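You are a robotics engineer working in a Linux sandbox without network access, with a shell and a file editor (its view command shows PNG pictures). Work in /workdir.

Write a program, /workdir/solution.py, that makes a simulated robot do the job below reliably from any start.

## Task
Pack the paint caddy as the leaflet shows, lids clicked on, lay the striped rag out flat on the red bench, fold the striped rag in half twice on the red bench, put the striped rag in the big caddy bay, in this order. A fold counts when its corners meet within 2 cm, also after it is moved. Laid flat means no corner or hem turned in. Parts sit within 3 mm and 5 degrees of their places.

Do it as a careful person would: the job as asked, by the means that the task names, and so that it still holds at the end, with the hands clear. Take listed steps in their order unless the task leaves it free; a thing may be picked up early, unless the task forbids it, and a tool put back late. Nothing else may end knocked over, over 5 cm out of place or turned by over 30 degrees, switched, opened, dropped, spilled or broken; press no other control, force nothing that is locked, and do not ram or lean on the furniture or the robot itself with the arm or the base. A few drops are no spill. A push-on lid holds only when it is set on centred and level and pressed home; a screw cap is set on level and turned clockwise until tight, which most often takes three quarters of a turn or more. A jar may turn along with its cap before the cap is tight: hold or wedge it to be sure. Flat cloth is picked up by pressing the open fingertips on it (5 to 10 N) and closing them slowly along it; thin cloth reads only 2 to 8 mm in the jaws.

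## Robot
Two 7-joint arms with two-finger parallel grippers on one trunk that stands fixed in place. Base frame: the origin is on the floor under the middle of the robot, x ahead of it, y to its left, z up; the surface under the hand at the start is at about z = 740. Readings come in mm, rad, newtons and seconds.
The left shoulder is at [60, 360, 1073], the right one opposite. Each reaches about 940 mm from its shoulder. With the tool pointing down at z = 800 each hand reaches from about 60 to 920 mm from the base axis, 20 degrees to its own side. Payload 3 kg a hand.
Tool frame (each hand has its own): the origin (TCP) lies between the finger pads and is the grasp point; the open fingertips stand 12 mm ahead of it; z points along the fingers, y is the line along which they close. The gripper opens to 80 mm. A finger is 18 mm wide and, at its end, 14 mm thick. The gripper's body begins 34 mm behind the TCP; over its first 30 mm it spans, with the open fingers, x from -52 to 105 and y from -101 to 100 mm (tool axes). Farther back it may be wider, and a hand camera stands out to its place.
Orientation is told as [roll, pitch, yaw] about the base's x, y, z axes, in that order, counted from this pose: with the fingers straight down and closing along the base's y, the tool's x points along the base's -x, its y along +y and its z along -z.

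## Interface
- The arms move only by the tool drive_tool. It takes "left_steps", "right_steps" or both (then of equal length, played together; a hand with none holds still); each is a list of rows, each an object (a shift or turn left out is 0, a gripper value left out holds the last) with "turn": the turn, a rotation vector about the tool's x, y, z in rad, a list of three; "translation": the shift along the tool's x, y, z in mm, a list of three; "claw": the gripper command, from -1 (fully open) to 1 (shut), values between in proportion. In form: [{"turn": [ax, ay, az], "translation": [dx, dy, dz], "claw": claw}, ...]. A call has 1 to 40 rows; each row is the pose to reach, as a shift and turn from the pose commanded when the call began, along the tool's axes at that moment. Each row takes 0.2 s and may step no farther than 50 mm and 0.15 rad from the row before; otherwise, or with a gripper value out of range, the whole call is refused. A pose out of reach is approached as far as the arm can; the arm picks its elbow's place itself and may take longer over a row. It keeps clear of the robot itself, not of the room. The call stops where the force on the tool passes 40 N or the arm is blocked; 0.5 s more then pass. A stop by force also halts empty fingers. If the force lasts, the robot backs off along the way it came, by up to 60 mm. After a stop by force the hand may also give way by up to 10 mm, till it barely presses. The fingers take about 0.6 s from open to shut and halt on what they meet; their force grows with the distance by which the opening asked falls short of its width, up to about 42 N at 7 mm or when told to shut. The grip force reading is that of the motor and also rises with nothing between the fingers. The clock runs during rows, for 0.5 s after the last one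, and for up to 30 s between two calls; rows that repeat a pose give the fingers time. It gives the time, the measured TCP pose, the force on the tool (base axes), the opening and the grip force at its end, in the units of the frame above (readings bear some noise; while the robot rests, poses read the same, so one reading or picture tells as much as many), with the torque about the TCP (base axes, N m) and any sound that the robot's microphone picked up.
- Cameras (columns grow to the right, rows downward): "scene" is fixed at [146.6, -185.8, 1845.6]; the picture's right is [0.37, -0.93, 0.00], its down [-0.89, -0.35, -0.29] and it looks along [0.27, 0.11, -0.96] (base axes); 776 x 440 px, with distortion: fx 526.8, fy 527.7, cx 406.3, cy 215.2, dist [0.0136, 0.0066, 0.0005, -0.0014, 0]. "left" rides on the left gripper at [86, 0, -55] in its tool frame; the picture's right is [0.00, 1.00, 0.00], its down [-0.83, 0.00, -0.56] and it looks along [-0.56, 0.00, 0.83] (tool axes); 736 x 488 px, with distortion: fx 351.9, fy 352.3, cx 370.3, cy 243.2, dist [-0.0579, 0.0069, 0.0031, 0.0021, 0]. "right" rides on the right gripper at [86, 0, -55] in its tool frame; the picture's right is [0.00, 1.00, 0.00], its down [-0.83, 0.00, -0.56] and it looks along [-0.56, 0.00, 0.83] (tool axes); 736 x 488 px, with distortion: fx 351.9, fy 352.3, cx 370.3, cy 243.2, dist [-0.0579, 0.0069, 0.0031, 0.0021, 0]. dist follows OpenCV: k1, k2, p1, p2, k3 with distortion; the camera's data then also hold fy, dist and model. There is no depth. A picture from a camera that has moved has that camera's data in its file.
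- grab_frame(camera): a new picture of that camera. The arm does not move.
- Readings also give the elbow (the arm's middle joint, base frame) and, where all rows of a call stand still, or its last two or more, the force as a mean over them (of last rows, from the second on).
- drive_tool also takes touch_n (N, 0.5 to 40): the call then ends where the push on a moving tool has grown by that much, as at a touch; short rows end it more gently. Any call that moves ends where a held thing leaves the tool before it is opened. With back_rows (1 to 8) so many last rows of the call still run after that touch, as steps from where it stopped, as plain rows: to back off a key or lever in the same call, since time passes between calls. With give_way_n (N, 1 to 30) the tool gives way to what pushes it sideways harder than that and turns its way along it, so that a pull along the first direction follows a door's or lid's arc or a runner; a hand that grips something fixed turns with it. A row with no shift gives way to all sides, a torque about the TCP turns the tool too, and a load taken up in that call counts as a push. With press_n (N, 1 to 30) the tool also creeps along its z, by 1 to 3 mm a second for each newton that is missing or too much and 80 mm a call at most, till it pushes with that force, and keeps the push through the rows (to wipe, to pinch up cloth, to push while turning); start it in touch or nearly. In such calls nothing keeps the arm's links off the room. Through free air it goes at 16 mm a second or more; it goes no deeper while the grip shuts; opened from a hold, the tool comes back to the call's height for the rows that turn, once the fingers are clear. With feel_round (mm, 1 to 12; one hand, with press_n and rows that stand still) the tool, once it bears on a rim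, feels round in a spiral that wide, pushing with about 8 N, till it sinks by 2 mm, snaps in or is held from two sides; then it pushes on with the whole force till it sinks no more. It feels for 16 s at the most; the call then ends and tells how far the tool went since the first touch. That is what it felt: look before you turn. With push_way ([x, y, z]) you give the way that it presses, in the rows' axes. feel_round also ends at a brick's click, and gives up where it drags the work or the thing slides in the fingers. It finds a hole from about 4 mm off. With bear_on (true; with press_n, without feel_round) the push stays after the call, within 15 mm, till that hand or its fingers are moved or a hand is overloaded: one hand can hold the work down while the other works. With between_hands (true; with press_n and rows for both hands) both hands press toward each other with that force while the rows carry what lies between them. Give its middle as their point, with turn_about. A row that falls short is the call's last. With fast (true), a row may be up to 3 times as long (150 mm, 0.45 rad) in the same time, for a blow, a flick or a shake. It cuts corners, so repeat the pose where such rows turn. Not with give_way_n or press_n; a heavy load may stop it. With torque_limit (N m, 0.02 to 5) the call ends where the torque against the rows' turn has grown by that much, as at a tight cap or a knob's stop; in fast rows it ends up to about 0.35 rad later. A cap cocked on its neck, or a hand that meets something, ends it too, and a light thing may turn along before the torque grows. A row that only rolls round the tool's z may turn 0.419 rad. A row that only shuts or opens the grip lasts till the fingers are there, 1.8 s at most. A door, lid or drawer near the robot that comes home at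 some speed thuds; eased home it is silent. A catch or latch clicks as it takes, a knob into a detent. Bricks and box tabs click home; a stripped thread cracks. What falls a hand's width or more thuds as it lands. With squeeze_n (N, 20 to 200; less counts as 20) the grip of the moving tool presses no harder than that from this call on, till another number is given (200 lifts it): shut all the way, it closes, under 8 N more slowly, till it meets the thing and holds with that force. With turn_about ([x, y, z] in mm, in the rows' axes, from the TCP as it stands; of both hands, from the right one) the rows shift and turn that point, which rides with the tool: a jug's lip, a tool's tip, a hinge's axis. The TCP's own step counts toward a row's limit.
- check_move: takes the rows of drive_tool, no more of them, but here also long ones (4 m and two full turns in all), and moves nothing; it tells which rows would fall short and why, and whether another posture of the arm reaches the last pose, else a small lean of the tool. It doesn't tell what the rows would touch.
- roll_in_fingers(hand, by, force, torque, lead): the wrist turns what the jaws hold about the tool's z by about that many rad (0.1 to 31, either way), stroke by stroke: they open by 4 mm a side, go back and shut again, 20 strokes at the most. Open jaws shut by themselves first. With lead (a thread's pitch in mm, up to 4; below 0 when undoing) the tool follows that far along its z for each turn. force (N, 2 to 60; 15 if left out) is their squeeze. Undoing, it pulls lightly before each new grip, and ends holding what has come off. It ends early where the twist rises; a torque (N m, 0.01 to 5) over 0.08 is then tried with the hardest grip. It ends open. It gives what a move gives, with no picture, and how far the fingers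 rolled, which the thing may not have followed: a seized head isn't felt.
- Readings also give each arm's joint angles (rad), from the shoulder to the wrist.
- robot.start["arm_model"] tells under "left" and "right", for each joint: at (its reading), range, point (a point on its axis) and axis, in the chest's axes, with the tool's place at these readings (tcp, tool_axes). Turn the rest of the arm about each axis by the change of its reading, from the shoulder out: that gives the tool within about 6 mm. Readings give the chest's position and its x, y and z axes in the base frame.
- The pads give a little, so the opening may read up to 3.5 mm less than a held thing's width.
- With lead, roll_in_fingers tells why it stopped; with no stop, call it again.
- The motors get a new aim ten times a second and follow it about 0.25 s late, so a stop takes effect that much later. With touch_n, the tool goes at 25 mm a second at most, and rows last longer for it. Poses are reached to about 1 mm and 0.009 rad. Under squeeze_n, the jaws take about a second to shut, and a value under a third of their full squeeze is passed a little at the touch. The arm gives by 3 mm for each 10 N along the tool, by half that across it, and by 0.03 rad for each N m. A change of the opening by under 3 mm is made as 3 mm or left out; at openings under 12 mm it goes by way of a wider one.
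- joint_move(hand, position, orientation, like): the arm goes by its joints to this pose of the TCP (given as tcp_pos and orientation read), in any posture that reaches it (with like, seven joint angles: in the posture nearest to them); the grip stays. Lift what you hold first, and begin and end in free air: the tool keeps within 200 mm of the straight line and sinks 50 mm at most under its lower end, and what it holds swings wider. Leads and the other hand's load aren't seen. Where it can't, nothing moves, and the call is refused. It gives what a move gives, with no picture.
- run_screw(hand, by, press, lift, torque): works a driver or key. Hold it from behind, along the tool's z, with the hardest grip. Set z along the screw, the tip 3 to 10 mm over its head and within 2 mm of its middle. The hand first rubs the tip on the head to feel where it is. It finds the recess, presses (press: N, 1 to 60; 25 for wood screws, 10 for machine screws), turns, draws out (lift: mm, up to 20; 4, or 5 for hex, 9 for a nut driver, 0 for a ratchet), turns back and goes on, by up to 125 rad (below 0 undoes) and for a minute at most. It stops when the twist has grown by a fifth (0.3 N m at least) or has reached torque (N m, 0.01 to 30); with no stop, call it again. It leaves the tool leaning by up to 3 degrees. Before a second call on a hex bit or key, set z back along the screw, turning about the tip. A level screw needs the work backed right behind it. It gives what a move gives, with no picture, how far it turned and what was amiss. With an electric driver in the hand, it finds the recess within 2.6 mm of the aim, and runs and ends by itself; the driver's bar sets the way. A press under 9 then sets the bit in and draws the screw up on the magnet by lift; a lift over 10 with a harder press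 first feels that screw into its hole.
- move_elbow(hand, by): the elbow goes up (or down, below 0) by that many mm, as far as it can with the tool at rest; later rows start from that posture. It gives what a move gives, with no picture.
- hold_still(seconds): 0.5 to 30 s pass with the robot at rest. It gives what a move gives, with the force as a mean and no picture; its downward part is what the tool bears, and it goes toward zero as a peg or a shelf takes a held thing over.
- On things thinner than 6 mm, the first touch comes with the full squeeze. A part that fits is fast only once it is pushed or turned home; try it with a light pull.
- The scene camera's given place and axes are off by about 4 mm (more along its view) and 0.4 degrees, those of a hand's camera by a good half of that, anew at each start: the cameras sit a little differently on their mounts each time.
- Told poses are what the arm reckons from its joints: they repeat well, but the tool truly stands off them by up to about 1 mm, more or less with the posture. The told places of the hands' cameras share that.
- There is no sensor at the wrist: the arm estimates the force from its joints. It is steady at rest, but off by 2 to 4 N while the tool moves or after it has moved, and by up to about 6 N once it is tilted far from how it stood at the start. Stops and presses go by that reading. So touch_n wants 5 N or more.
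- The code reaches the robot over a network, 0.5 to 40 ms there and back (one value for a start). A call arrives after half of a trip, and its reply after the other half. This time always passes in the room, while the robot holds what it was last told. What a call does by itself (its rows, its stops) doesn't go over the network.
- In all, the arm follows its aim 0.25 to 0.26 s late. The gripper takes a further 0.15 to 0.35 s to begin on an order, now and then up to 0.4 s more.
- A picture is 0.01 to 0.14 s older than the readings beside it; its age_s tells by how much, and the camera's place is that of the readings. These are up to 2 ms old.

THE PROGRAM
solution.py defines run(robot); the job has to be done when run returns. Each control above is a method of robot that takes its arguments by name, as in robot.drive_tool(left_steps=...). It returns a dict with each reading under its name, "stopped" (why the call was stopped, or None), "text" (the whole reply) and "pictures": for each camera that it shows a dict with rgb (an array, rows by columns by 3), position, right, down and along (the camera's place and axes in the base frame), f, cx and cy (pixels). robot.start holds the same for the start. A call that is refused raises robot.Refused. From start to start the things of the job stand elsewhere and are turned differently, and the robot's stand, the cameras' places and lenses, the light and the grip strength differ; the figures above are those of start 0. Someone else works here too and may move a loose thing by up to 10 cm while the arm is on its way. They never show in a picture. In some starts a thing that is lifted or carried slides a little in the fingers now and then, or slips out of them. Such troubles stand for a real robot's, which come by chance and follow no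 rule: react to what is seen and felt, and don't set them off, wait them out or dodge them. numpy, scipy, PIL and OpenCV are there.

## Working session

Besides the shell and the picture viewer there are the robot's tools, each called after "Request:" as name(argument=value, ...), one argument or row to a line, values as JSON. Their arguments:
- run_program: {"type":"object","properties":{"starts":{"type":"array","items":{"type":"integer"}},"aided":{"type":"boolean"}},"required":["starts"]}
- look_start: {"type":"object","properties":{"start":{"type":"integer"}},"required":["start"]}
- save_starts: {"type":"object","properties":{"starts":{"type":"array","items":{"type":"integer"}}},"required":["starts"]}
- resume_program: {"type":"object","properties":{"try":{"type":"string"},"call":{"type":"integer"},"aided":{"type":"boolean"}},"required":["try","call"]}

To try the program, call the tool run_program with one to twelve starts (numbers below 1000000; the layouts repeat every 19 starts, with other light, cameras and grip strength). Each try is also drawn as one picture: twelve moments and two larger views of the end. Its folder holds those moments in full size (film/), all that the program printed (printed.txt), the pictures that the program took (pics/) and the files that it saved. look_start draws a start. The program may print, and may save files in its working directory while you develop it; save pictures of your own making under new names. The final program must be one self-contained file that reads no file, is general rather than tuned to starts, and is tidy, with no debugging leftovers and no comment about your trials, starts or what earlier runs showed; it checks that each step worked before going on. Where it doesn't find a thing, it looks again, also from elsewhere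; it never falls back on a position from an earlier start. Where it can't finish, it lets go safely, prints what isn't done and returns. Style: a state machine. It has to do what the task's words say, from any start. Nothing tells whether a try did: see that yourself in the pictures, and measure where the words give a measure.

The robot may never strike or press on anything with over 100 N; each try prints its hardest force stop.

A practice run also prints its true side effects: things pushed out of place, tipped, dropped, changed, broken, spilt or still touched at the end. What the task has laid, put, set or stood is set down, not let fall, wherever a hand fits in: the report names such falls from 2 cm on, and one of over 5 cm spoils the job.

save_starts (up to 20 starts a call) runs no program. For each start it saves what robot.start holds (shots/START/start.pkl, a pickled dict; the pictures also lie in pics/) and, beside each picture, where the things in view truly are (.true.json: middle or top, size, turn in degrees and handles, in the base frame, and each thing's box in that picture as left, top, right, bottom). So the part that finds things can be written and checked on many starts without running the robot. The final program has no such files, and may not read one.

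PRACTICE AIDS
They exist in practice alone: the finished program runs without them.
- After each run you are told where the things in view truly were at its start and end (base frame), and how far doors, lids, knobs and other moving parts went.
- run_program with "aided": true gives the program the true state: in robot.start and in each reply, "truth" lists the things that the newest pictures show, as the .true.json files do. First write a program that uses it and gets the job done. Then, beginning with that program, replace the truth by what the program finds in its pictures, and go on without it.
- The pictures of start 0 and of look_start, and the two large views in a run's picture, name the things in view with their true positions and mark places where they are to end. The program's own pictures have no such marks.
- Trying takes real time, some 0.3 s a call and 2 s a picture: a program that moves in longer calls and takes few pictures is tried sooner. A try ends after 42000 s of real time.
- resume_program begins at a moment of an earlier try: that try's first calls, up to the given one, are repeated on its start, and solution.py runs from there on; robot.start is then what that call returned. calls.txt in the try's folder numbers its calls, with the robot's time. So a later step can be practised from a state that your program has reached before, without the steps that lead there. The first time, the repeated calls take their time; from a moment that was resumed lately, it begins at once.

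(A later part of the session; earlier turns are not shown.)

```bash
cd /workdir; sed -n 520,600p parts/50_rag.py; cat parts/90_main.py; cat parts/45_cloth.py
```

```text
        if abs(wrap(frame[2] - site.caddy[2])) > 0.15 or abs(within(site.caddy, frame[:2])[0]) > 25:
            return State.TURN_RAG
        site.find_caddy_from_above()
        poses = shifted(alone("right"), frame, (0, STOW_GRIP, PINCH_Z + 3))
        self.approach(poses, STOW_OPENING)
        self.pinch(poses, STOW_OPENING, STOW_ANCHOR * heading(frame[2] + math.pi / 2))
        place, axes = arms.aim["right"]
        start = within(site.caddy, place)[1]
        self.follow([{"right": (at(place, STOW_PATH[0][1]), axes)}]
                    + [shifted(alone("right", roll), site.caddy, (0, y, z)) for y, z, roll in STOW_PATH if y < start - 20],
                    speed=70)
        self.check_hold()
        onward = at(heading(site.caddy[2] - math.pi / 2), 0)
        arms.move("right", arms.aim["right"][0] + 4 * onward - 9 * UP, touch_n=8)
        self.let_go(26, [3 * onward + 15 * UP, 10 * onward + 50 * UP])
        return State.CHECK_BAY

    def check_bay(self):
        """The rag has to lie within the bay, folded as it was; else it is taken out to be done again."""
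        site = self.site
        middle, self.yaw = self.part_in_bay(), site.caddy[2] - math.pi / 2
        if middle is None:
            raise Setback("the rag is not in the big bay")
        if (self.folds == 2 and self.is_neat()
                and (abs(within(site.caddy, self.outline.points) - BAY_MIDDLE) < BAY_HALF + 6).all()):
            self.done = 4
            return State.DONE
        self.done = self.folds = 0
        spot = BAY_MIDDLE + np.clip(within(site.caddy, middle) - BAY_MIDDLE, (-90, 0), (90, 40))
        poses = shifted(alone("right"), site.caddy, at(spot, CADDY_FLOOR + 22))
        self.approach(poses, 60)
        self.pinch(poses, 60)
        self.arms.move("right", self.arms.aim["right"][0] + 300 * UP, speed=120)
        self.set_aside()
        return State.READ_RAG

    def recover(self):
        """After a setback: put the rag down if it is still held, rise clear and look for it anew."""
        site = self.site
        empty = [hand for hand in site.busy if not self.holds(hand)]
        site.busy = [hand for hand in site.busy if hand not in empty]
        for hand in empty:
            self.arms.travel({hand: site.way(hand, *PARKING[hand])}, opening=JAW)
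        if site.busy and max(self.arms.place(hand)[2] for hand in site.busy) < BENCH_Z + 50:
            self.let_go()
        elif site.busy:
            self.set_aside()
        site.retreat()
        self.spot = None
        return State.READ_RAG


# ---------------------------------------------------------------- the job

RAG_STEPS = ("laid out flat", "folded once", "folded twice", "in the big bay")
MOST_SETBACKS, MOST_STEPS = 24, 160


def run_states(robot, steps, state):
    """Go from state to state till one is reached that is not among these steps."""
    setbacks = 0
    for _ in range(MOST_STEPS):
        if state not in steps:
            return state
        try:
            state = steps[state]()
        except (Setback, robot.Refused) as trouble:
            print(f"Setback in {state.name}: {trouble}")
            setbacks += 1
            state = State.RECOVER if setbacks < MOST_SETBACKS else State.GIVE_UP
    return State.GIVE_UP


def give_up(robot, packer, folder):
    """Put down what is held, take the hands away and tell what is left undone."""
    for step in (packer.let_go, folder.recover):
        try:
            step()
        except (Setback, robot.Refused) as trouble:
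            print(f"Setback while letting go: {trouble}")
    undone = [f"the {title(name)} is not in its place" for name in PARTS if name not in packer.site.packed]
    undone += [f"the rag is not {step}" for step in RAG_STEPS[folder.done:]]
    print("Not done: " + "; ".join(undone) + ".")


def run(robot):
    site = Workplace(robot)
    packer, folder = Packer(site), Folder(site)
    packing = {State.SURVEY: packer.survey, State.CHOOSE: packer.choose, State.SEARCH: packer.search,
               State.PICK: packer.pick, State.SET_DOWN: packer.set_down, State.SEAT_POT: packer.seat_pot,
               State.FIT_LID: packer.fit_lid, State.LAY_BRUSH: packer.lay_brush, State.TRIM_BRUSH: packer.trim_brush,
               State.CHECK_CADDY: packer.check_caddy, State.RECOVER: packer.recover}
    folding = {State.READ_RAG: folder.read_rag, State.HANG_RAG: folder.hang_rag, State.SPAN_RAG: folder.span_rag,
               State.SPREAD_RAG: folder.spread_rag, State.SMOOTH_RAG: folder.smooth_rag, State.FOLD_ONCE: folder.fold_over,
               State.FOLD_TWICE: folder.fold_over, State.TURN_RAG: folder.turn_rag, State.STOW_RAG: folder.stow_rag,
               State.CHECK_BAY: folder.check_bay, State.RECOVER: folder.recover}
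    state = run_states(robot, packing, State.SURVEY)
    state = run_states(robot, folding, state)
    if state is State.DONE:
        print("Done: the caddy is packed, and the rag lies folded in its big bay.")
    else:
        give_up(robot, packer, folder)


# ---------------------------------------------------------------- seeing the rag

RAG_LONG, RAG_SHORT = 429.0, 292.0
QUADRANTS = np.array([(-1, -1), (1, -1), (1, 1), (-1, 1)])


def tint(colours, channel):
    """How far red outweighs another channel."""
    return (colours[..., 0] - colours[..., channel]) / (colours[..., 0] + colours[..., channel] + 1e-3)


def handy(yaw):
    """Of a frame's yaw and its opposite, the one at which the hands can work on its y axis without crossing."""
    return wrap(yaw + math.pi / 4, math.pi) - math.pi / 4


class Outline:
    """The rag's shape from above: of the cells that look like cloth, the patch with the most stripes."""

    def __init__(self, grid, cloth, blue, shown):
        blobs, count = ndimage.label(ndimage.binary_opening(cloth & shown, np.ones((2, 2))))
        striped = ndimage.sum_labels(blue & (blobs > 0), blobs, np.arange(count + 1)) * grid.cell ** 2
        if striped.max() < 150:
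            raise Setback("the rag is not to be seen")
        self.grid = grid
        self.mask = ndimage.binary_fill_holes(blobs == striped.argmax())
        self.blue = blue & self.mask
        contours = cv2.findContours(self.mask.astype(np.uint8), cv2.RETR_EXTERNAL, cv2.CHAIN_APPROX_NONE)[0]
        cells = tuple(max(contours, key=len)[:, 0, ::-1].T)
        self.points = grid.xy[cells]
        self.cut = ndimage.binary_dilation(~shown, iterations=3)[cells]
        self.middle = grid.xy[self.mask].mean(axis=0)
        self.area = self.mask.sum() * grid.cell ** 2

    def corners(self, yaw=None):
        """Where its four straightened sides meet, in the order of QUADRANTS for a frame at about this yaw.

        Without a yaw, the frame's x runs along the longer sides.
        """
        middle, size, degrees = cv2.minAreaRect(self.points.astype(np.float32))
        turn = math.radians(degrees) + (math.pi / 2 if size[0] < size[1] else 0.0)
        turn = handy(turn) if yaw is None else yaw + wrap(turn - yaw, math.pi / 2)
        lines = []
        for angle in turn + np.arange(-2, 2) * math.pi / 2:
            out, along = within(np.array([*middle, angle]), self.points).T
            side = (out > out.max() - 30) & (abs(along) < 0.85 * along.max())
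            slope, offset = least_squares(lambda line: line[0] * along[side] + line[1] - out[side] if side.any() else 0,
                                          (0.0, out.max() - 3), loss="soft_l1").x
            normal = heading(angle) - np.clip(slope, -0.3, 0.3) * heading(angle + math.pi / 2)
            lines.append([*normal, normal @ middle + offset + self.grid.cell / 2])
        meeting = np.stack([lines, np.roll(lines, -1, axis=0)], axis=1)
        return np.linalg.solve(meeting[..., :2], meeting[..., 2:])[..., 0]

    def gaps(self, spots):
        """How far the outline stays from each of these spots."""
        return np.linalg.norm(self.points - spots[:, None], axis=2).min(axis=1)

    def near(self, spot, reach):
        return np.linalg.norm(self.grid.xy - spot, axis=2) < reach

    def inward(self, tip):
        return unit(self.grid.xy[self.mask & self.near(tip, 45)].mean(axis=0) - tip)

    def tips(self):
        """Where the outline comes to a point, those most like a corner first."""
        disc = cv2.getStructuringElement(cv2.MORPH_ELLIPSE, (int(22 / self.grid.cell) * 2 + 1,) * 2).astype(np.float32)
        filled = self.grid.read(cv2.filter2D(self.mask.astype(np.float32), -1, disc / disc.sum()), self.points)
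        pointed = (filled == ndimage.minimum_filter1d(filled, 31, mode="wrap")) & (filled < 0.47)
        pointed &= ~ndimage.maximum_filter1d(self.cut, 9, mode="wrap")
        merit = np.linalg.norm(self.points - self.middle, axis=1) / 1500 - filled
        return self.points[pointed][np.argsort(-merit[pointed])]

    def stripes(self, spot, reach):
        """The direction of the stripes near a spot; they run along the rag's long sides."""
        slope_x, slope_y = np.gradient(cv2.GaussianBlur(self.blue.astype(np.float32), (0, 0), 1.5))
        return heading(np.angle(((slope_x + 1j * slope_y)[self.near(spot, reach)] ** 2).sum()) / 2 + math.pi / 2)

    def pattern(self, frame, reach):
        """A pattern, in this frame, by which to find again the part of the outline near the frame's y axis."""
        local = within(frame, self.grid.xy)
        depth = ndimage.distance_transform_edt(self.mask) + ndimage.distance_transform_edt(~self.mask)
        band = (depth * self.grid.cell < 9) & (abs(local[..., 0]) < reach)
        return [(local[band & self.mask][::7], NOT_BARE, 1.0), (local[band & ~self.mask][::7], votes(BARE), 1.0)]


def side_lengths(corners):
    """Lengths of the two sides along x, and of the two along y."""
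    return np.linalg.norm(np.roll(corners, -1, axis=0) - corners, axis=1).reshape(2, 2).T


def between(right, left):
    """The frame midway between two spots whose y axis runs from the first to the second."""
    return np.array([*(right + left)[:2] / 2, wrap(bearing(left - right) - math.pi / 2)])


def rag_on_bench(site, views):
    grid = Grid(site.bench, 640, 2.0)
    cells = grid.level(BENCH_Z + 3)
    seen = np.array([view.classes_at(cells) for view in views])
    redness = np.array([tint(view.colours_at(cells), 1) for view in views])
    shown = (seen != HIDDEN) & site.on_bench(cells, 8)
    if not np.isin(seen[shown], BARE).any():
        raise Setback("the bench is not to be seen")
    bare = shown & (redness > 0.58 * np.median(redness[shown & np.isin(seen, BARE)]))
    return Outline(grid, ~bare.any(axis=0), (seen == BLUE).any(axis=0), shown.any(axis=0))


def rag_in_bay(site, view):
    grid = Grid(placed(site.caddy, BAY_MIDDLE), 260, 1.5)
    cells = grid.level(CADDY_FLOOR + 5)
    seen, warmth = view.classes_at(cells), tint(view.colours_at(cells), 2)
    rim = placed(site.caddy, [[at(BAY_MIDDLE + xy, CADDY_TOP) for xy in border(*(BAY_HALF + 3), 20)]])
    shown = (seen != HIDDEN) & (within(site.caddy, grid.xy)[..., 1] > BAY_MIDDLE[1] - BAY_HALF[1] - 10)
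    return Outline(grid, warmth < 0.72 * np.median(tint(view.colours_at(rim), 2)), seen == BLUE, shown)
```

```bash
cd /workdir; cat parts/10_motion.py parts/30_cell.py
```

```text
import enum
import itertools
import math

import cv2
import numpy as np
from scipy import ndimage
from scipy.optimize import least_squares
from scipy.spatial.transform import Rotation

HANDS = ("left", "right")
OTHER = {"left": "right", "right": "left"}
SIDE = {"left": 1.0, "right": -1.0}
UP = np.array([0.0, 0.0, 1.0])
FINGERS_DOWN = np.diag([-1.0, 1.0, -1.0])
TIP = 12.0
JAW = 80.0
SHOULDER = {hand: np.array([60.0, 360.0 * SIDE[hand], 1073.0]) for hand in HANDS}
WRIST_NEAR, WRIST_FAR = 235.0, 700.0
HAND_HULL = np.array([(x, side * y, z) for x, y, z in (
    (0, 36, TIP), (-52, 101, -34), (0, 101, -34), (40, 101, -34), (108, 30, -34), (-85, 30, -100), (85, 30, -100),
    (-85, 85, -100), (0, 85, -100), (85, 85, -100), (-85, 85, -250), (85, 85, -250)) for side in (-1, 1)])


class Setback(Exception):
    """A step did not work as it should."""


def attitude(yaw=0.0, pitch=0.0, roll=0.0):
    """Tool axes (as columns) for an orientation in the robot's convention."""
    return Rotation.from_euler("xyz", [roll, pitch, yaw]).as_matrix() @ FINGERS_DOWN


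def turned(vector):
    return Rotation.from_rotvec(vector).as_matrix()


def turn_between(a, b):
    """Rotation vector, in the axes of a, that takes the axes a to the axes b."""
    return Rotation.from_matrix(a.T @ b).as_rotvec()


def wrap(angle, period=2 * math.pi):
    return (angle + period / 2) % period - period / 2


def heading(angle):
    return np.array([math.cos(angle), math.sin(angle)])


def bearing(vector):
    return math.atan2(vector[1], vector[0])


def norm(vector):
    return float(np.linalg.norm(vector))


def unit(vector):
    return np.asarray(vector, float) / max(norm(vector), 1e-9)


def at(xy, z):
    return np.array([xy[0], xy[1], z], float)


def stretch(hand, place, axes=FINGERS_DOWN):
    """Distance from the shoulder to the wrist with the tool at this pose."""
    arm = np.asarray(place, float) - 207 * axes[:, 2] - SHOULDER[hand]
    along = arm @ axes[:, 2]
    return np.hypot(along, np.sqrt(np.maximum((arm * arm).sum(axis=-1) - along ** 2, 0)) - 88)


def angles(hand, place, axes):
    """Yaw, pitch and roll of a pose, the yaw wound as the wrist can take it, and the wrist's twist."""
    roll, pitch, yaw = Rotation.from_matrix(axes @ FINGERS_DOWN).as_euler("xyz")
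    outward = bearing(place - 207 * axes[:, 2] - SHOULDER[hand])
    twist = wrap(SIDE[hand] * (yaw - outward) + 0.785)
    return np.array([outward + SIDE[hand] * (twist - 0.785), pitch, roll]), twist


def in_reach(hand, place, axes, spare=0.0):
    return (WRIST_NEAR <= stretch(hand, place, axes) <= WRIST_FAR - spare
            and abs(angles(hand, place, axes)[1]) < 2.7)


def clearance(place, axes, opening, points):
    """How far the hand at this pose stays from points that stand on the bench."""
    x, y, z = ((points - place) @ axes).T
    y, half = abs(y), opening / 2
    parts = [(-10, 10, half, half + 16, TIP), (-11, 11, half, half + 28, -15),
             (-52, 40, -1e3, 101, -34), (40, 108, -1e3, 30, -34), (-85, 85, -1e3, 85, -100)]
    return min(np.max([x0 - x, x - x1, y0 - y, y - y1, 2 * (z - front)], axis=0).min()
               for x0, x1, y0, y1, front in parts)


def lowest_of_hand(place, axes, opening):
    corners = [(x, y * side, z) for side in (-1, 1) for x, y, z in (
        (-9, opening / 2 + 14, TIP), (9, opening / 2 + 14, TIP), (-52, 101, -34), (40, 101, -34), (105, 30, -34))]
    return float((place + np.array(corners) @ axes.T)[:, 2].min())


class Arms:
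    """Moves the hands through poses given in the base frame."""

    def __init__(self, robot):
        self.robot = robot
        self.reading = robot.start
        self.aim = {hand: self.pose(hand) for hand in HANDS}
        self.heard = ""

    def pose(self, hand):
        roll, pitch, yaw = self.reading[hand + "_orientation"]
        return np.array(self.reading[hand + "_tcp_pos"], float), attitude(yaw, pitch, roll)

    def place(self, hand):
        return self.pose(hand)[0]

    def width(self, hand):
        return float(self.reading[hand + "_gripper_width"])

    def force(self, hand):
        return np.array(self.reading[hand + "_contact_force"], float)

    def _steps(self, hand, poses):
        origin, axes = self.aim[hand]
        steps = []
        for place, facing, opening in poses:
            step = {"translation": (axes.T @ (place - origin)).tolist(), "turn": turn_between(axes, facing).tolist()}
            if opening is not None:
                step["claw"] = float(np.clip(1 - 2 * opening / JAW, -1, 1))
            steps.append(step)
        return steps

    def allows(self, hand, route):
        steps = self._steps(hand, [(place, axes, None) for place, axes in route])
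        return "short" not in self.robot.check_move(**{hand + "_steps": steps})["text"]

    def play(self, rows, **options):
        """Play rows of (place, axes, opening or None) for each hand; true if a wanted touch ended them."""
        for first in range(0, len(next(iter(rows.values()))), 40):
            part = {hand: poses[first:first + 40] for hand, poses in rows.items()}
            steps = {hand + "_steps": self._steps(hand, poses) for hand, poses in part.items()}
            self.reading = self.robot.drive_tool(**steps, **options)
            stopped, text = self.reading["stopped"], self.reading["text"]
            self.heard += "".join(line for line in text.splitlines() if line.startswith("heard"))
            missed = 0.0
            for hand, poses in part.items():
                (place, facing, _), (here, axes) = poses[-1], self.pose(hand)
                off = max(norm(here - place), 125 * norm(turn_between(axes, facing)))
                self.aim[hand] = (here, axes) if stopped or off > 5 or "press_n" in options else (place, facing)
                missed = max(missed, off)
            if stopped and "touch_n" in options and "the force on the tool" in stopped:
                return True
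            if stopped:
                raise Setback(f"the move was stopped ({stopped})")
            if "out of reach" in text and missed > 6:
                raise Setback("a hand fell short of its aim")
        return False

    def unwind(self, hand, place, axes):
        """Go to a pose in free air by the joints, ending with the elbow up."""
        (yaw, pitch, roll), twist = angles(hand, place, axes)
        like = [-SIDE[hand] * bearing(place - SHOULDER[hand]), -0.1, 0.0, 2.2, 0.0, 1.0 + pitch, twist - 0.785]
        self.reading = self.robot.joint_move(hand=hand, position=place.tolist(), like=[float(q) for q in like],
                                             orientation=[float(roll), float(pitch), float(wrap(yaw))])
        self.aim[hand] = self.pose(hand)

    def route(self, hand, place, axes, height):
        """Poses that lead up to a height, across, round the shoulder if need be, and down to a pose."""
        start, facing = self.aim[hand]
        first, last = at(start, max(start[2], height)), at(place, max(place[2], height))
        before, after = angles(hand, first, facing)[0], angles(hand, last, axes)[0]
        route = [(first, facing)]
        for share in np.arange(1, 6) / 6:
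            via, turn = first + share * (last - first), attitude(*(before + share * (after - before)))
            while stretch(hand, via, turn) < WRIST_NEAR + 10:
                via = via + 5 * unit(at(via - SHOULDER[hand], 0))
            route.append((via, turn))
        return route + [(last, axes), (np.asarray(place, float), axes)]

    def travel(self, routes, speed=240.0, spin=0.7, opening=None, **options):
        """Take hands along routes of (place, axes) together, easing in and out."""
        legs = {}
        for hand, route in routes.items():
            poses = [self.aim[hand]] + [(np.asarray(p, float), a) for p, a in route]
            times = [max(norm(b[0] - a[0]) / speed, norm(turn_between(a[1], b[1])) / spin, 1e-6)
                     for a, b in zip(poses, poses[1:])]
            legs[hand] = poses, np.concatenate([[0.0], np.cumsum(times)])
        needed = max(times[-1] for _, times in legs.values()) / 0.2
        count = 1
        while True:
            index = np.arange(count)
            pace = np.minimum(1.0, (np.minimum(index, index[::-1]) + 1) * 0.4)
            if pace.sum() >= needed:
                break
            count += 1
        rows = {}
        for hand, (poses, times) in legs.items():
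            rows[hand] = []
            gap = opening.get(hand) if isinstance(opening, dict) else opening
            for t in np.cumsum(pace) / pace.sum() * times[-1]:
                k = int(np.clip(np.searchsorted(times, t) - 1, 0, len(poses) - 2))
                share = (t - times[k]) / (times[k + 1] - times[k])
                (p, a), (q, b) = poses[k], poses[k + 1]
                rows[hand].append((p + share * (q - p), a @ turned(share * turn_between(a, b)), gap))
        return self.play(rows, **options)

    def move(self, hand, place, axes=None, **options):
        return self.travel({hand: [(place, self.aim[hand][1] if axes is None else axes)]}, **options)

    def jaws(self, hands, openings, **options):
        """Step the fingers through these openings with the hands at rest."""
        return self.play({hand: [(*self.aim[hand], gap) for gap in openings] for hand in hands}, **options)


# ---------------------------------------------------------------- the workplace

class State(enum.Enum):
    SURVEY = enum.auto()
    CHOOSE = enum.auto()
    SEARCH = enum.auto()
    PICK = enum.auto()
    SET_DOWN = enum.auto()
    SEAT_POT = enum.auto()
    FIT_LID = enum.auto()
    LAY_BRUSH = enum.auto()
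    TRIM_BRUSH = enum.auto()
    CHECK_CADDY = enum.auto()
    READ_RAG = enum.auto()
    HANG_RAG = enum.auto()
    SPAN_RAG = enum.auto()
    SPREAD_RAG = enum.auto()
    SMOOTH_RAG = enum.auto()
    FOLD_ONCE = enum.auto()
    FOLD_TWICE = enum.auto()
    TURN_RAG = enum.auto()
    STOW_RAG = enum.auto()
    CHECK_BAY = enum.auto()
    RECOVER = enum.auto()
    GIVE_UP = enum.auto()
    DONE = enum.auto()


BENCH_HALF = np.array([350.0, 625.0])
BARE = (BENCH, RED)
NOT_BARE = votes(set(range(HIDDEN)) - set(BARE))
BENCH_PATTERN = [(border(*(BENCH_HALF + gap), 30), votes(BARE) if gap < 0 else NOT_BARE, 1.0) for gap in (-14, -4, 4, 14)]
# The leaflet's frame: the origin is the middle of its lower edge, and it leans back along x.
PAPER = votes((WHITE, WOOD))
LEAFLET_PATTERN = [(patch(4, 16, -204, 204, 2, 24), PAPER, 3.0), (patch(60, 180, -200, 200, 3, 10), PAPER, 2.0),
                   (patch(-14, -5, -204, 204, 2, 24), votes(BARE), 3.0),
                   (patch(4, 60, -218, 218, 5, 2), votes(BARE), 1.5)]
LEAFLET_SLOPE, LEAFLET_TOP = 1.9, BENCH_Z + 265
LEAFLET_POINTS = np.array([(x, y, min(BENCH_Z + 10 + LEAFLET_SLOPE * x, LEAFLET_TOP))
                           for x, y in patch(0, 195, -210, 210, 14, 22)])
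CADDY_POINTS = np.array([at(xy, CADDY_TOP) for xy in np.vstack(
    [border(139, 164, 36), patch(-139, 139, -112, -26, 28, 7)])])
OVERVIEWS = [{"left": ((590, 150, 1190), (0, 0.75, 0)), "right": ((600, -380, 1190), (0, 0.8, 0))},
             {"left": ((570, 360, 1180), (0, 0.4, 0)), "right": ((510, -220, 1180), (0, 0.4, 0))},
             {"left": ((680, 450, 1130), (-0.3, 0.55, 0)), "right": ((460, -80, 1150), (0.3, 0.6, 0))}]
PARKING = {"left": (np.array([400.0, 680.0, 1000.0]), attitude(0.5)),
           "right": (np.array([560.0, -400.0, 1070.0]), attitude(0.0, 0.35, 0.45))}


class Workplace:
    """The robot, and what it has found out about the bench and the things on it."""

    def __init__(self, robot):
        self.robot = robot
        self.arms = Arms(robot)
        self.mounts, self.gains, self.doubts = {}, {}, 0
        self.bench = self.caddy = self.leaflet = None
        self.things = {}
        self.packed = set()
        self.busy = []
        self.grid = Grid((620, 0), 760, 4.0)
        self.bare = np.zeros(self.grid.xy.shape[:2], bool)
        self.clutter = np.zeros((0, 3))

    def look(self, hand):
        picture = self.robot.grab_frame(camera=hand)["pictures"][hand]
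        if hand not in self.gains:
            self.gains[hand] = white_balance(picture["rgb"])
        return View(picture, self.arms.width(hand), self.mounts.get(hand, np.zeros(6)), self.gains[hand])

    def look_at(self, hand, target, distance, axes):
        """Point the hand's camera at a place from this distance and take a picture."""
        place = target - axes @ (CAMERA_PLACE + distance * CAMERA_AXES[2])
        outward = unit(at(place - SHOULDER[hand], 0))
        for _ in range(60):
            span = stretch(hand, place, axes)
            if WRIST_NEAR + 15 < span < WRIST_FAR - 10 and clearance(place, axes, JAW, self.obstacles()) > 25:
                break
            place = place + (8 * outward if span <= WRIST_NEAR + 15 else 3 * UP - 8 * outward)
        self.go(hand, place, axes, opening=JAW)
        return self.look(hand)

    def overview(self, number):
        """A picture from each hand, high above the bench."""
        poses = OVERVIEWS[number % len(OVERVIEWS)]
        self.arms.travel({hand: self.way(hand, np.array(place, float), attitude(*turn))
                          for hand, (place, turn) in poses.items()}, opening=JAW)
        return [self.look(hand) for hand in HANDS]

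    def goal(self, name):
        """A pot, a lid or the brush where the leaflet shows it."""
        kind, paint = name
        spot, z = {"pot": (HOLES.get(paint), CADDY_FLOOR + 31), "lid": (HOLES.get(paint), CADDY_FLOOR + 60),
                   "brush": (SLOT_MIDDLE, SLOT_FLOOR + BRUSH_THICK / 2)}[kind]
        return Thing(kind, paint, at(placed(self.caddy, spot), z), turned(UP * self.caddy[2]))

    def ground(self, xy):
        """Height of what a thing at this place stands on."""
        local = within(self.caddy, xy[:2])
        if (abs(local) > CADDY_HALF).any():
            return BENCH_Z
        return CADDY_FLOOR if (abs(local - BAY_MIDDLE) < BAY_HALF).all() else CADDY_TOP

    def on_bench(self, points, margin):
        return (abs(within(self.bench, points)[..., :2]) < BENCH_HALF - margin).all(axis=-1)

    def beside_caddy(self, points):
        """Distance of points from the caddy's sides."""
        return np.linalg.norm(np.maximum(abs(within(self.caddy, points)[..., :2]) - CADDY_HALF, 0), axis=-1)

    def beside_leaflet(self, points):
        local = within(self.leaflet, points)[..., :2] - (100, 0)
        return np.linalg.norm(np.maximum(abs(local) - (100, 210), 0), axis=-1)

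    def room(self, points):
        """Distance of points from the bench's edges, the caddy and the leaflet."""
        inside = (BENCH_HALF - abs(within(self.bench, points)[..., :2])).min(axis=-1)
        return np.min([inside, self.beside_caddy(points), self.beside_leaflet(points)], axis=0)

    def above_furniture(self, points):
        """How well points in space keep clear of the caddy and the leaflet."""
        height = points[..., 2]
        before = (height - BENCH_Z - 10) / LEAFLET_SLOPE - within(self.leaflet, points)[..., 0]
        leaflet = np.max([self.beside_leaflet(points), before, height - LEAFLET_TOP], axis=0) - 11
        return np.minimum(leaflet, np.maximum(self.beside_caddy(points), 2 * (height - CADDY_TOP)))

    def obstacles(self, without=None):
        parts = [self.clutter, np.array([[0.0, 0.0, 0.0]])]
        parts += [thing.outline() for name, thing in self.things.items() if name != without]
        parts += [self.goal(name).outline() for name in self.packed if name != without]
        parts += [placed(pose, points) for pose, points in ((self.caddy, CADDY_POINTS), (self.leaflet, LEAFLET_POINTS))
                  if pose is not None]
        return np.vstack(parts)

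    def way(self, hand, place, axes, load=None):
        """The lowest route on which the hand and its load pass over everything."""
        points = self.obstacles(load.name if load else None)
        start = self.arms.aim[hand][0]
        floor = BENCH_Z + 60 if norm((place - start)[:2]) > 15 else BENCH_Z
        for height in np.arange(max(min(start[2], place[2]), floor), BENCH_Z + 330, 10).tolist() + [BENCH_Z + 330]:
            route = self.arms.route(hand, place, axes, height)
            poses = [(p + share * (q - p), a @ turned(share * turn_between(a, b)))
                     for (p, a), (q, b) in zip(route, route[1:-1]) for share in (0.0, 0.25, 0.5, 0.75, 1.0)]
            if all(self._passes(*pose, points, load) for pose in poses):
                break
        return route

    @staticmethod
    def _passes(place, axes, points, load):
        points = points[(abs(points - place)[:, :2] < 230).all(axis=1) & (points[:, 2] > place[2] - 130)]
        if load is not None:
            shape = load.carried(place, axes).outline()
            low, high = shape.min(axis=0) - (20, 20, 16), shape.max(axis=0) + (20, 20, 1e3)
            if low[2] < BENCH_Z + 10 or ((points > low) & (points < high)).all(axis=1).any():
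                return False
        return not len(points) or min(clearance(place, axes, gap, points) for gap in (0, JAW)) > 24

    def go(self, hand, place, axes, load=None, opening=None):
        """Take a hand to a pose while the other one, unless it holds the rag, gets out of its way."""
        routes = {hand: self.way(hand, place, axes, load)}
        other = OTHER[hand]
        aside, facing = PARKING[other]
        aside = aside + (0, SIDE[other] * max(420 - SIDE[other] * (aside - place)[1], 0), 0)
        if other not in self.busy and norm(self.arms.aim[other][0] - aside) > 20:
            routes[other] = self.way(other, aside, facing)
        self.arms.travel(routes, opening={hand: opening})

    def find_furniture(self, views):
        """Find the bench, the caddy and the leaflet, and blank out the last two; true if all are known."""
        if self.bench is None:
            bench, score = match_pattern(views, BENCH_PATTERN, BENCH_Z, (650, 0), 300,
                                         np.radians(np.arange(-16, 16.1, 1)), 4.0)
            if score < 0.2:
                return False
            self.bench = bench
        caddy, score = max((find_pattern([view], CADDY_PATTERN, CADDY_TOP, self.bench, 520) for view in views[1::2]),
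                           key=lambda found: found[1])
        if score < 0.45:
            return False
        self.caddy = caddy
        for view in views:
            self.hide_caddy(view)
        leaflet, score = match_pattern(views, LEAFLET_PATTERN, BENCH_Z, self.bench, 520,
                                       self.bench[2] + np.radians(np.arange(-40, 40.1, 2)), 4.0)
        if score > 0.3 and self.on_bench(placed(leaflet, (100, 0)), 60):
            self.leaflet = leaflet
        for view in views if self.leaflet is not None else ():
            self.hide_leaflet(view)
        return self.leaflet is not None

    def hide_caddy(self, view):
        view.hide(placed(self.caddy, [at(xy, z) for xy in border(*CADDY_HALF, 6) for z in (BENCH_Z, CADDY_TOP)]))

    def hide_leaflet(self, view):
        view.hide(placed(self.leaflet, np.vstack([LEAFLET_POINTS, np.minimum(LEAFLET_POINTS, BENCH_Z)])))

    def find_caddy_from_above(self):
        """Look down into the big bay and note where the caddy is; gives the picture."""
        for distance in (330, 430):
            view = self.look_at("right", at(placed(self.caddy, BAY_MIDDLE + (50, 0)), CADDY_FLOOR), distance,
                                attitude(self.caddy[2], 0.5))
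            pose, score = find_pattern([view], CADDY_PATTERN, CADDY_TOP, self.caddy, 130)
            if score > 0.3:
                self.caddy = fit_edges(view, pose, CADDY_EDGES)[0]
                return view
        raise Setback("the caddy is not to be seen")

    def calibrate_camera(self, hand):
        """Find how the hand's camera sits on its mount by looking at the caddy from several sides."""
        target = at(placed(self.caddy, (-20, -50 if hand == "right" else 20)), CADDY_TOP)
        outward = bearing(target - SHOULDER[hand])
        stands = {"right": ((0.8, 0.35, 330), (0.0, 0.0, 240), (-0.8, 0.35, 300)),
                  "left": ((0.6, 0.0, 400), (0.0, -0.2, 330), (-0.6, 0.0, 400))}[hand]
        views = [self.look_at(hand, target, distance + 25 * self.doubts, attitude(outward + yaw, pitch))
                 for yaw, pitch, distance in stands]
        mount, caddy, agreement = max((calibrate(views, self.caddy, depth) for depth in range(-12, 13, 6)),
                                      key=lambda fit: fit[2])
        if agreement < 0.76 - 0.08 * self.doubts or norm(mount[:3]) > 22:
            self.doubts += 1
            raise Setback(f"the {hand} camera's pictures of the caddy disagree")
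        self.mounts[hand] = mount
        if hand == "right":
            self.caddy = caddy

    def confirm_caddy(self, view, load=None):
        """Refine the caddy's pose in a close picture; false if it is not where it was."""
        blockers = [self.goal(name) for name in self.packed] + ([load] if load else [])
        pose, support, agreement = fit_edges(view, self.caddy, CADDY_EDGES, [b for b in blockers if b.kind in SIZES])
        needed = (0, 21) if load and load.kind == "brush" else (8, 30)
        if (support < needed).any() or agreement < 0.55 or norm((pose - self.caddy)[:2]) > 6:
            return False
        if support[0] > 15:
            self.caddy = pose
        return True

    def map_bench(self, views):
        """Note where the bench is bare, and take whatever else lies on it for a heap of cloth."""
        cells = self.grid.level(BENCH_Z)
        seen = np.array([view.classes_at(cells) for view in views])
        usable = self.on_bench(cells, 8) & (self.beside_caddy(cells) > 6) & (self.beside_leaflet(cells) > 6)
        self.bare = np.isin(seen, BARE).any(axis=0)
        for thing in self.things.values():
            index = np.round((thing.outline()[:, 1::-1] - self.grid.origin[::-1]) / self.grid.cell).astype(np.int32)
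            under = cv2.fillConvexPoly(np.zeros(self.bare.shape, np.uint8), cv2.convexHull(index), 1)
            self.bare |= ndimage.binary_dilation(under, iterations=2)
        heap = ndimage.binary_opening(usable & ~self.bare & (seen != HIDDEN).any(axis=0), iterations=4)
        blobs, count = ndimage.label(heap)
        pale = ndimage.sum_labels((seen == WHITE).any(axis=0), blobs, np.arange(count + 1)) * self.grid.cell ** 2
        heap &= pale[blobs] > 4000
        depth = ndimage.distance_transform_edt(heap) * self.grid.cell
        self.clutter = np.dstack([self.grid.xy, BENCH_Z + np.minimum(8 + 1.6 * depth, 65)])[::2, ::2][heap[::2, ::2]]
        self.bare = usable & ~heap & (seen != HIDDEN).any(axis=0)

    def retreat(self):
        """Lift both hands clear, and bring an arm whose elbow has swung out back to an easy posture."""
        arms = self.arms
        for hand in sorted(HANDS, key=lambda h: -arms.place(h)[2]):
            place, axes = arms.aim[hand]
            try:
                if place[2] < BENCH_Z + 170:
                    arms.move(hand, at(place, BENCH_Z + 170))
                cramped = abs(arms.reading[hand + "_joint angles"][2]) > 1.0
            except Setback:
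                cramped = arms.place(hand)[2] > BENCH_Z + 120
            if cramped:
                arms.unwind(hand, *PARKING[hand])
```

```bash
cd /workdir; cat dev/x7.py dev/e7.py dev/e6.py dev/build.sh dev/rs.sh dev/pm.sh; cat dev/spy.py | head -120
```

```text
def T(site, tag, frame=None, cam='scene'):
    if cam: site.robot.grab_frame(camera=cam)
    t = site.robot.truth['striped rag']; c = np.array(t['own_corners'], float)
    if frame is not None: c = within(frame, c)
    print('RAG', tag, (c - (0, 0, 740)).round().astype(int).tolist(), t['lies_open'], t['top_z'] - 740, 'w', [site.arms.width(h) for h in HANDS], '#', site.robot.n)
    return c
_fa = Folder.find_again
def _find_again(self, frame, guess, reach):
    l = _fa(self, frame, guess, reach); self.last = l
    print('RAG refound', ((l - guess) * (1, 1, 57.3)).round(1).tolist()); T(self.site, 'mid', l, None)
    return l
Folder.find_again = _find_again
_lh = Folder.let_hem_go
def _lgo(self, way):
    fr = getattr(self, 'last', None)
    T(self.site, 'over', fr, None)
    if fr is not None: print('RAG hands', [(within(fr, self.arms.place(h)) - (0, 0, 740)).round().tolist() for h in HANDS])
    _lh(self, way)
    T(self.site, 'gone', fr, 'left'); self.site.robot.grab_frame(camera='right')
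    if fr is not None:
        g = pair(norm(self.arms.aim['left'][0] - self.arms.aim['right'][0]), .25); z = PINCH_Z + 3 + 3 * self.folds
        self.follow(along(g, fr, -1, [(70, z + 55, 0), (70, z, 0), (12, z, 0), (12, z - 6, 0)]), speed=70, opening=0)
        self.arms.jaws(HANDS, [0] * 3, press_n=5)
        self.follow(along(g, fr, -1, [(12, z + 70, 0)]), speed=120)
        T(self.site, 'stroked', fr, 'left'); self.site.robot.grab_frame(camera='right')
Folder.let_hem_go = _lgo
_pt = Folder.pull_taut
def _pull(self, slack):
    T(self.site, 'lifted', None, 'left'); self.site.robot.grab_frame(camera='right')
    r = _pt(self, slack); T(self.site, f'taut {r:.0f}', None, 'left'); self.site.robot.grab_frame(camera='right')
    return r
Folder.pull_taut = _pull
def go_on(f, state, n):
    steps = dict(FOLD_ONCE=f.fold_over, FOLD_TWICE=f.fold_over)
    for _ in range(n):
        print('==', state.name, round(_tm.time() - f.site.robot.t0), '#', f.site.robot.n)
        if state in (State.DONE, State.HANG_RAG): break
        state = (steps.get(state.name) or getattr(f, state.name.lower()))()
_ne2 = Folder.is_neat
Folder.is_neat = lambda self: _ne2(self) or self.spreads > 0
def run(robot):
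    site = dev_site(robot); f = Folder(site); f.spot = np.array([570., 185]); f.spreads = 1; f.smoothed = True
    robot.drive_tool(left_steps=[{}], right_steps=[{}], squeeze_n=200)
    go_on(f, State.READ_RAG, 18)

# ---- dev hooks
_TAB = np.array([[531.0, 46.0], [640.0, 79.0], [627.0, 158.0], [654.0, 35.0], [681.0, 46.0], [681.0, 96.0], [631.0, 196.0], [688.0, 162.0], [731.0, 196.0], [631.0, 46.0], [581.0, 96.0], [581.0, 46.0], [616.0, -42.0], [669.0, 177.0], [631.0, 46.0], [731.0, 196.0], [699.0, 20.0], [679.0, 84.0], [632.0, 85.0]])
_ch = Folder.check_hold
def _check_hold(self):
    for h in self.site.busy: self.site.robot.grab_frame(camera=h)
    _ch(self)
Folder.check_hold = _check_hold
def _true(f, tag, frame=None):
    t = f.site.robot.truth.get('striped rag')
    if t:
        c = np.array(t['own_corners'], float)
        if frame is not None: c = within(frame, c)
        d = c[:, None] - c
        print('TRUE', tag, c.round().astype(int).tolist(), 'xy', round(np.linalg.norm(d[..., :2], axis=2).max()), '3d', round(np.linalg.norm(d, axis=2).max()), t['lies_open'], t['top_z'])
_ne = Folder.is_neat
def _is_neat(self):
    r = _ne(self); o = self.outline
    print('QUAD', self.folds, r, side_lengths(self.corners).round().tolist(), o.gaps(self.corners).round().tolist(), round(o.area / np.prod(FOLDED_SIZES[self.folds]), 3))
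    if r or self.folds: _true(self, self.folds)
    return r
Folder.is_neat = _is_neat
_rs = run_states
CAP = 4300
def run_states(robot, steps, state):
    def wrap_(k, f):
        def g():
            print('==', k.name, getattr(f.__self__, 'name', ''), round(_tm.time() - robot.t0))
            if _tm.time() - robot.t0 > CAP and k.name not in ('READ_RAG', 'CHECK_BAY', 'STOW_RAG'): raise RuntimeError('cap')
            return f()
        return g
    if State.READ_RAG in steps: variant(robot)
    else: robot.layout = int(np.linalg.norm(_TAB - robot.truth['striped rag']['centre'][:2], axis=1).argmin()) if 'striped rag' in robot.truth else 0
    return _rs(robot, {k: wrap_(k, f) for k, f in steps.items()}, state)
def variant(robot): pass
#!/bin/bash
cd /workdir; cat parts/*.py dev/spy.py "$@" dev/tail.py > solution.py; python3 -c "import ast;ast.parse(open('/workdir/solution.py').read())" && wc -l solution.py
#!/bin/bash
cd /workdir; d=$(ls -d runs/* | tail -1); date; echo $d; grep -E "^(==|RAG|QUAD|TRUE|CRASH|real|Setback)" $d/printed.txt | cut -c1-200; ls $d/pics | grep png | sed 's/_\(.\).*/\1/' | tr '\n' ' '
#!/bin/bash
# pm.sh RUN out cols scale n1 n2 ...
cd /workdir; r=$1; o=$2; c=$3; s=$4; shift 4; f=""; for n in "$@"; do f="$f $(ls runs/$r/pics/$(printf %03d $n)_*.png)"; done; python3 dev/mont.py view/$o.png $c $s r $f

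import pickle as _pk, time as _tm
class Spy:
    def __init__(s, robot):
        s._r = robot; s.start = robot.start; s.Refused = robot.Refused; s.n = 0; s.log = []; s.truth = {}; s.t0=_tm.time()
        s._note(robot.start)
    def _note(s, r):
        for t in r.get('truth') or []: s.truth[t['name']] = t
    def __getattr__(s, name):
        def call(**kw):
            t = _tm.time()
            try: r = getattr(s._r, name)(**kw)
            except s.Refused as e:
                print('  REFUSED', name, e); raise
            s.n += 1; s._note(r)
            d = {k: v for k, v in r.items() if k != 'pictures'}
            d['call'] = name; d['kw'] = kw; d['n'] = s.n
            d['cams'] = {c: {k: v for k, v in p.items() if k != 'rgb'} for c, p in (r.get('pictures') or {}).items()}
            with open('log.pkl', 'ab') as f: _pk.dump(d, f)
            if name in ('drive_tool', 'joint_move', 'hold_still', 'move_elbow'):
                hs = [h for h in ('left', 'right') if h + '_steps' in kw or kw.get('hand') == h] or ['left', 'right']
                known = ('time', 'left_', 'right_', 'chest', 'left joints', 'right joints')
                extra = [l for l in r['text'].split('\n') if not l.startswith(known)]
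                o = {k: v for k, v in kw.items() if not k.endswith('_steps')}
                print(f"  #{s.n} t={r['time']} r={_tm.time()-t:.1f}", *[f"{h[0].upper()}{len(kw.get(h+'_steps',[]))} {r[h+'_tcp_pos']} o{r[h+'_orientation']} F{r[h+'_contact_force']} w{r[h+'_gripper_width']}" for h in hs], o or '', extra or '')
            elif name == 'grab_frame': print(f"  #{s.n} pic {kw['camera']}")
            else: print(f"  #{s.n} {name} {r['text'][:200]}")
            return r
        return call
```

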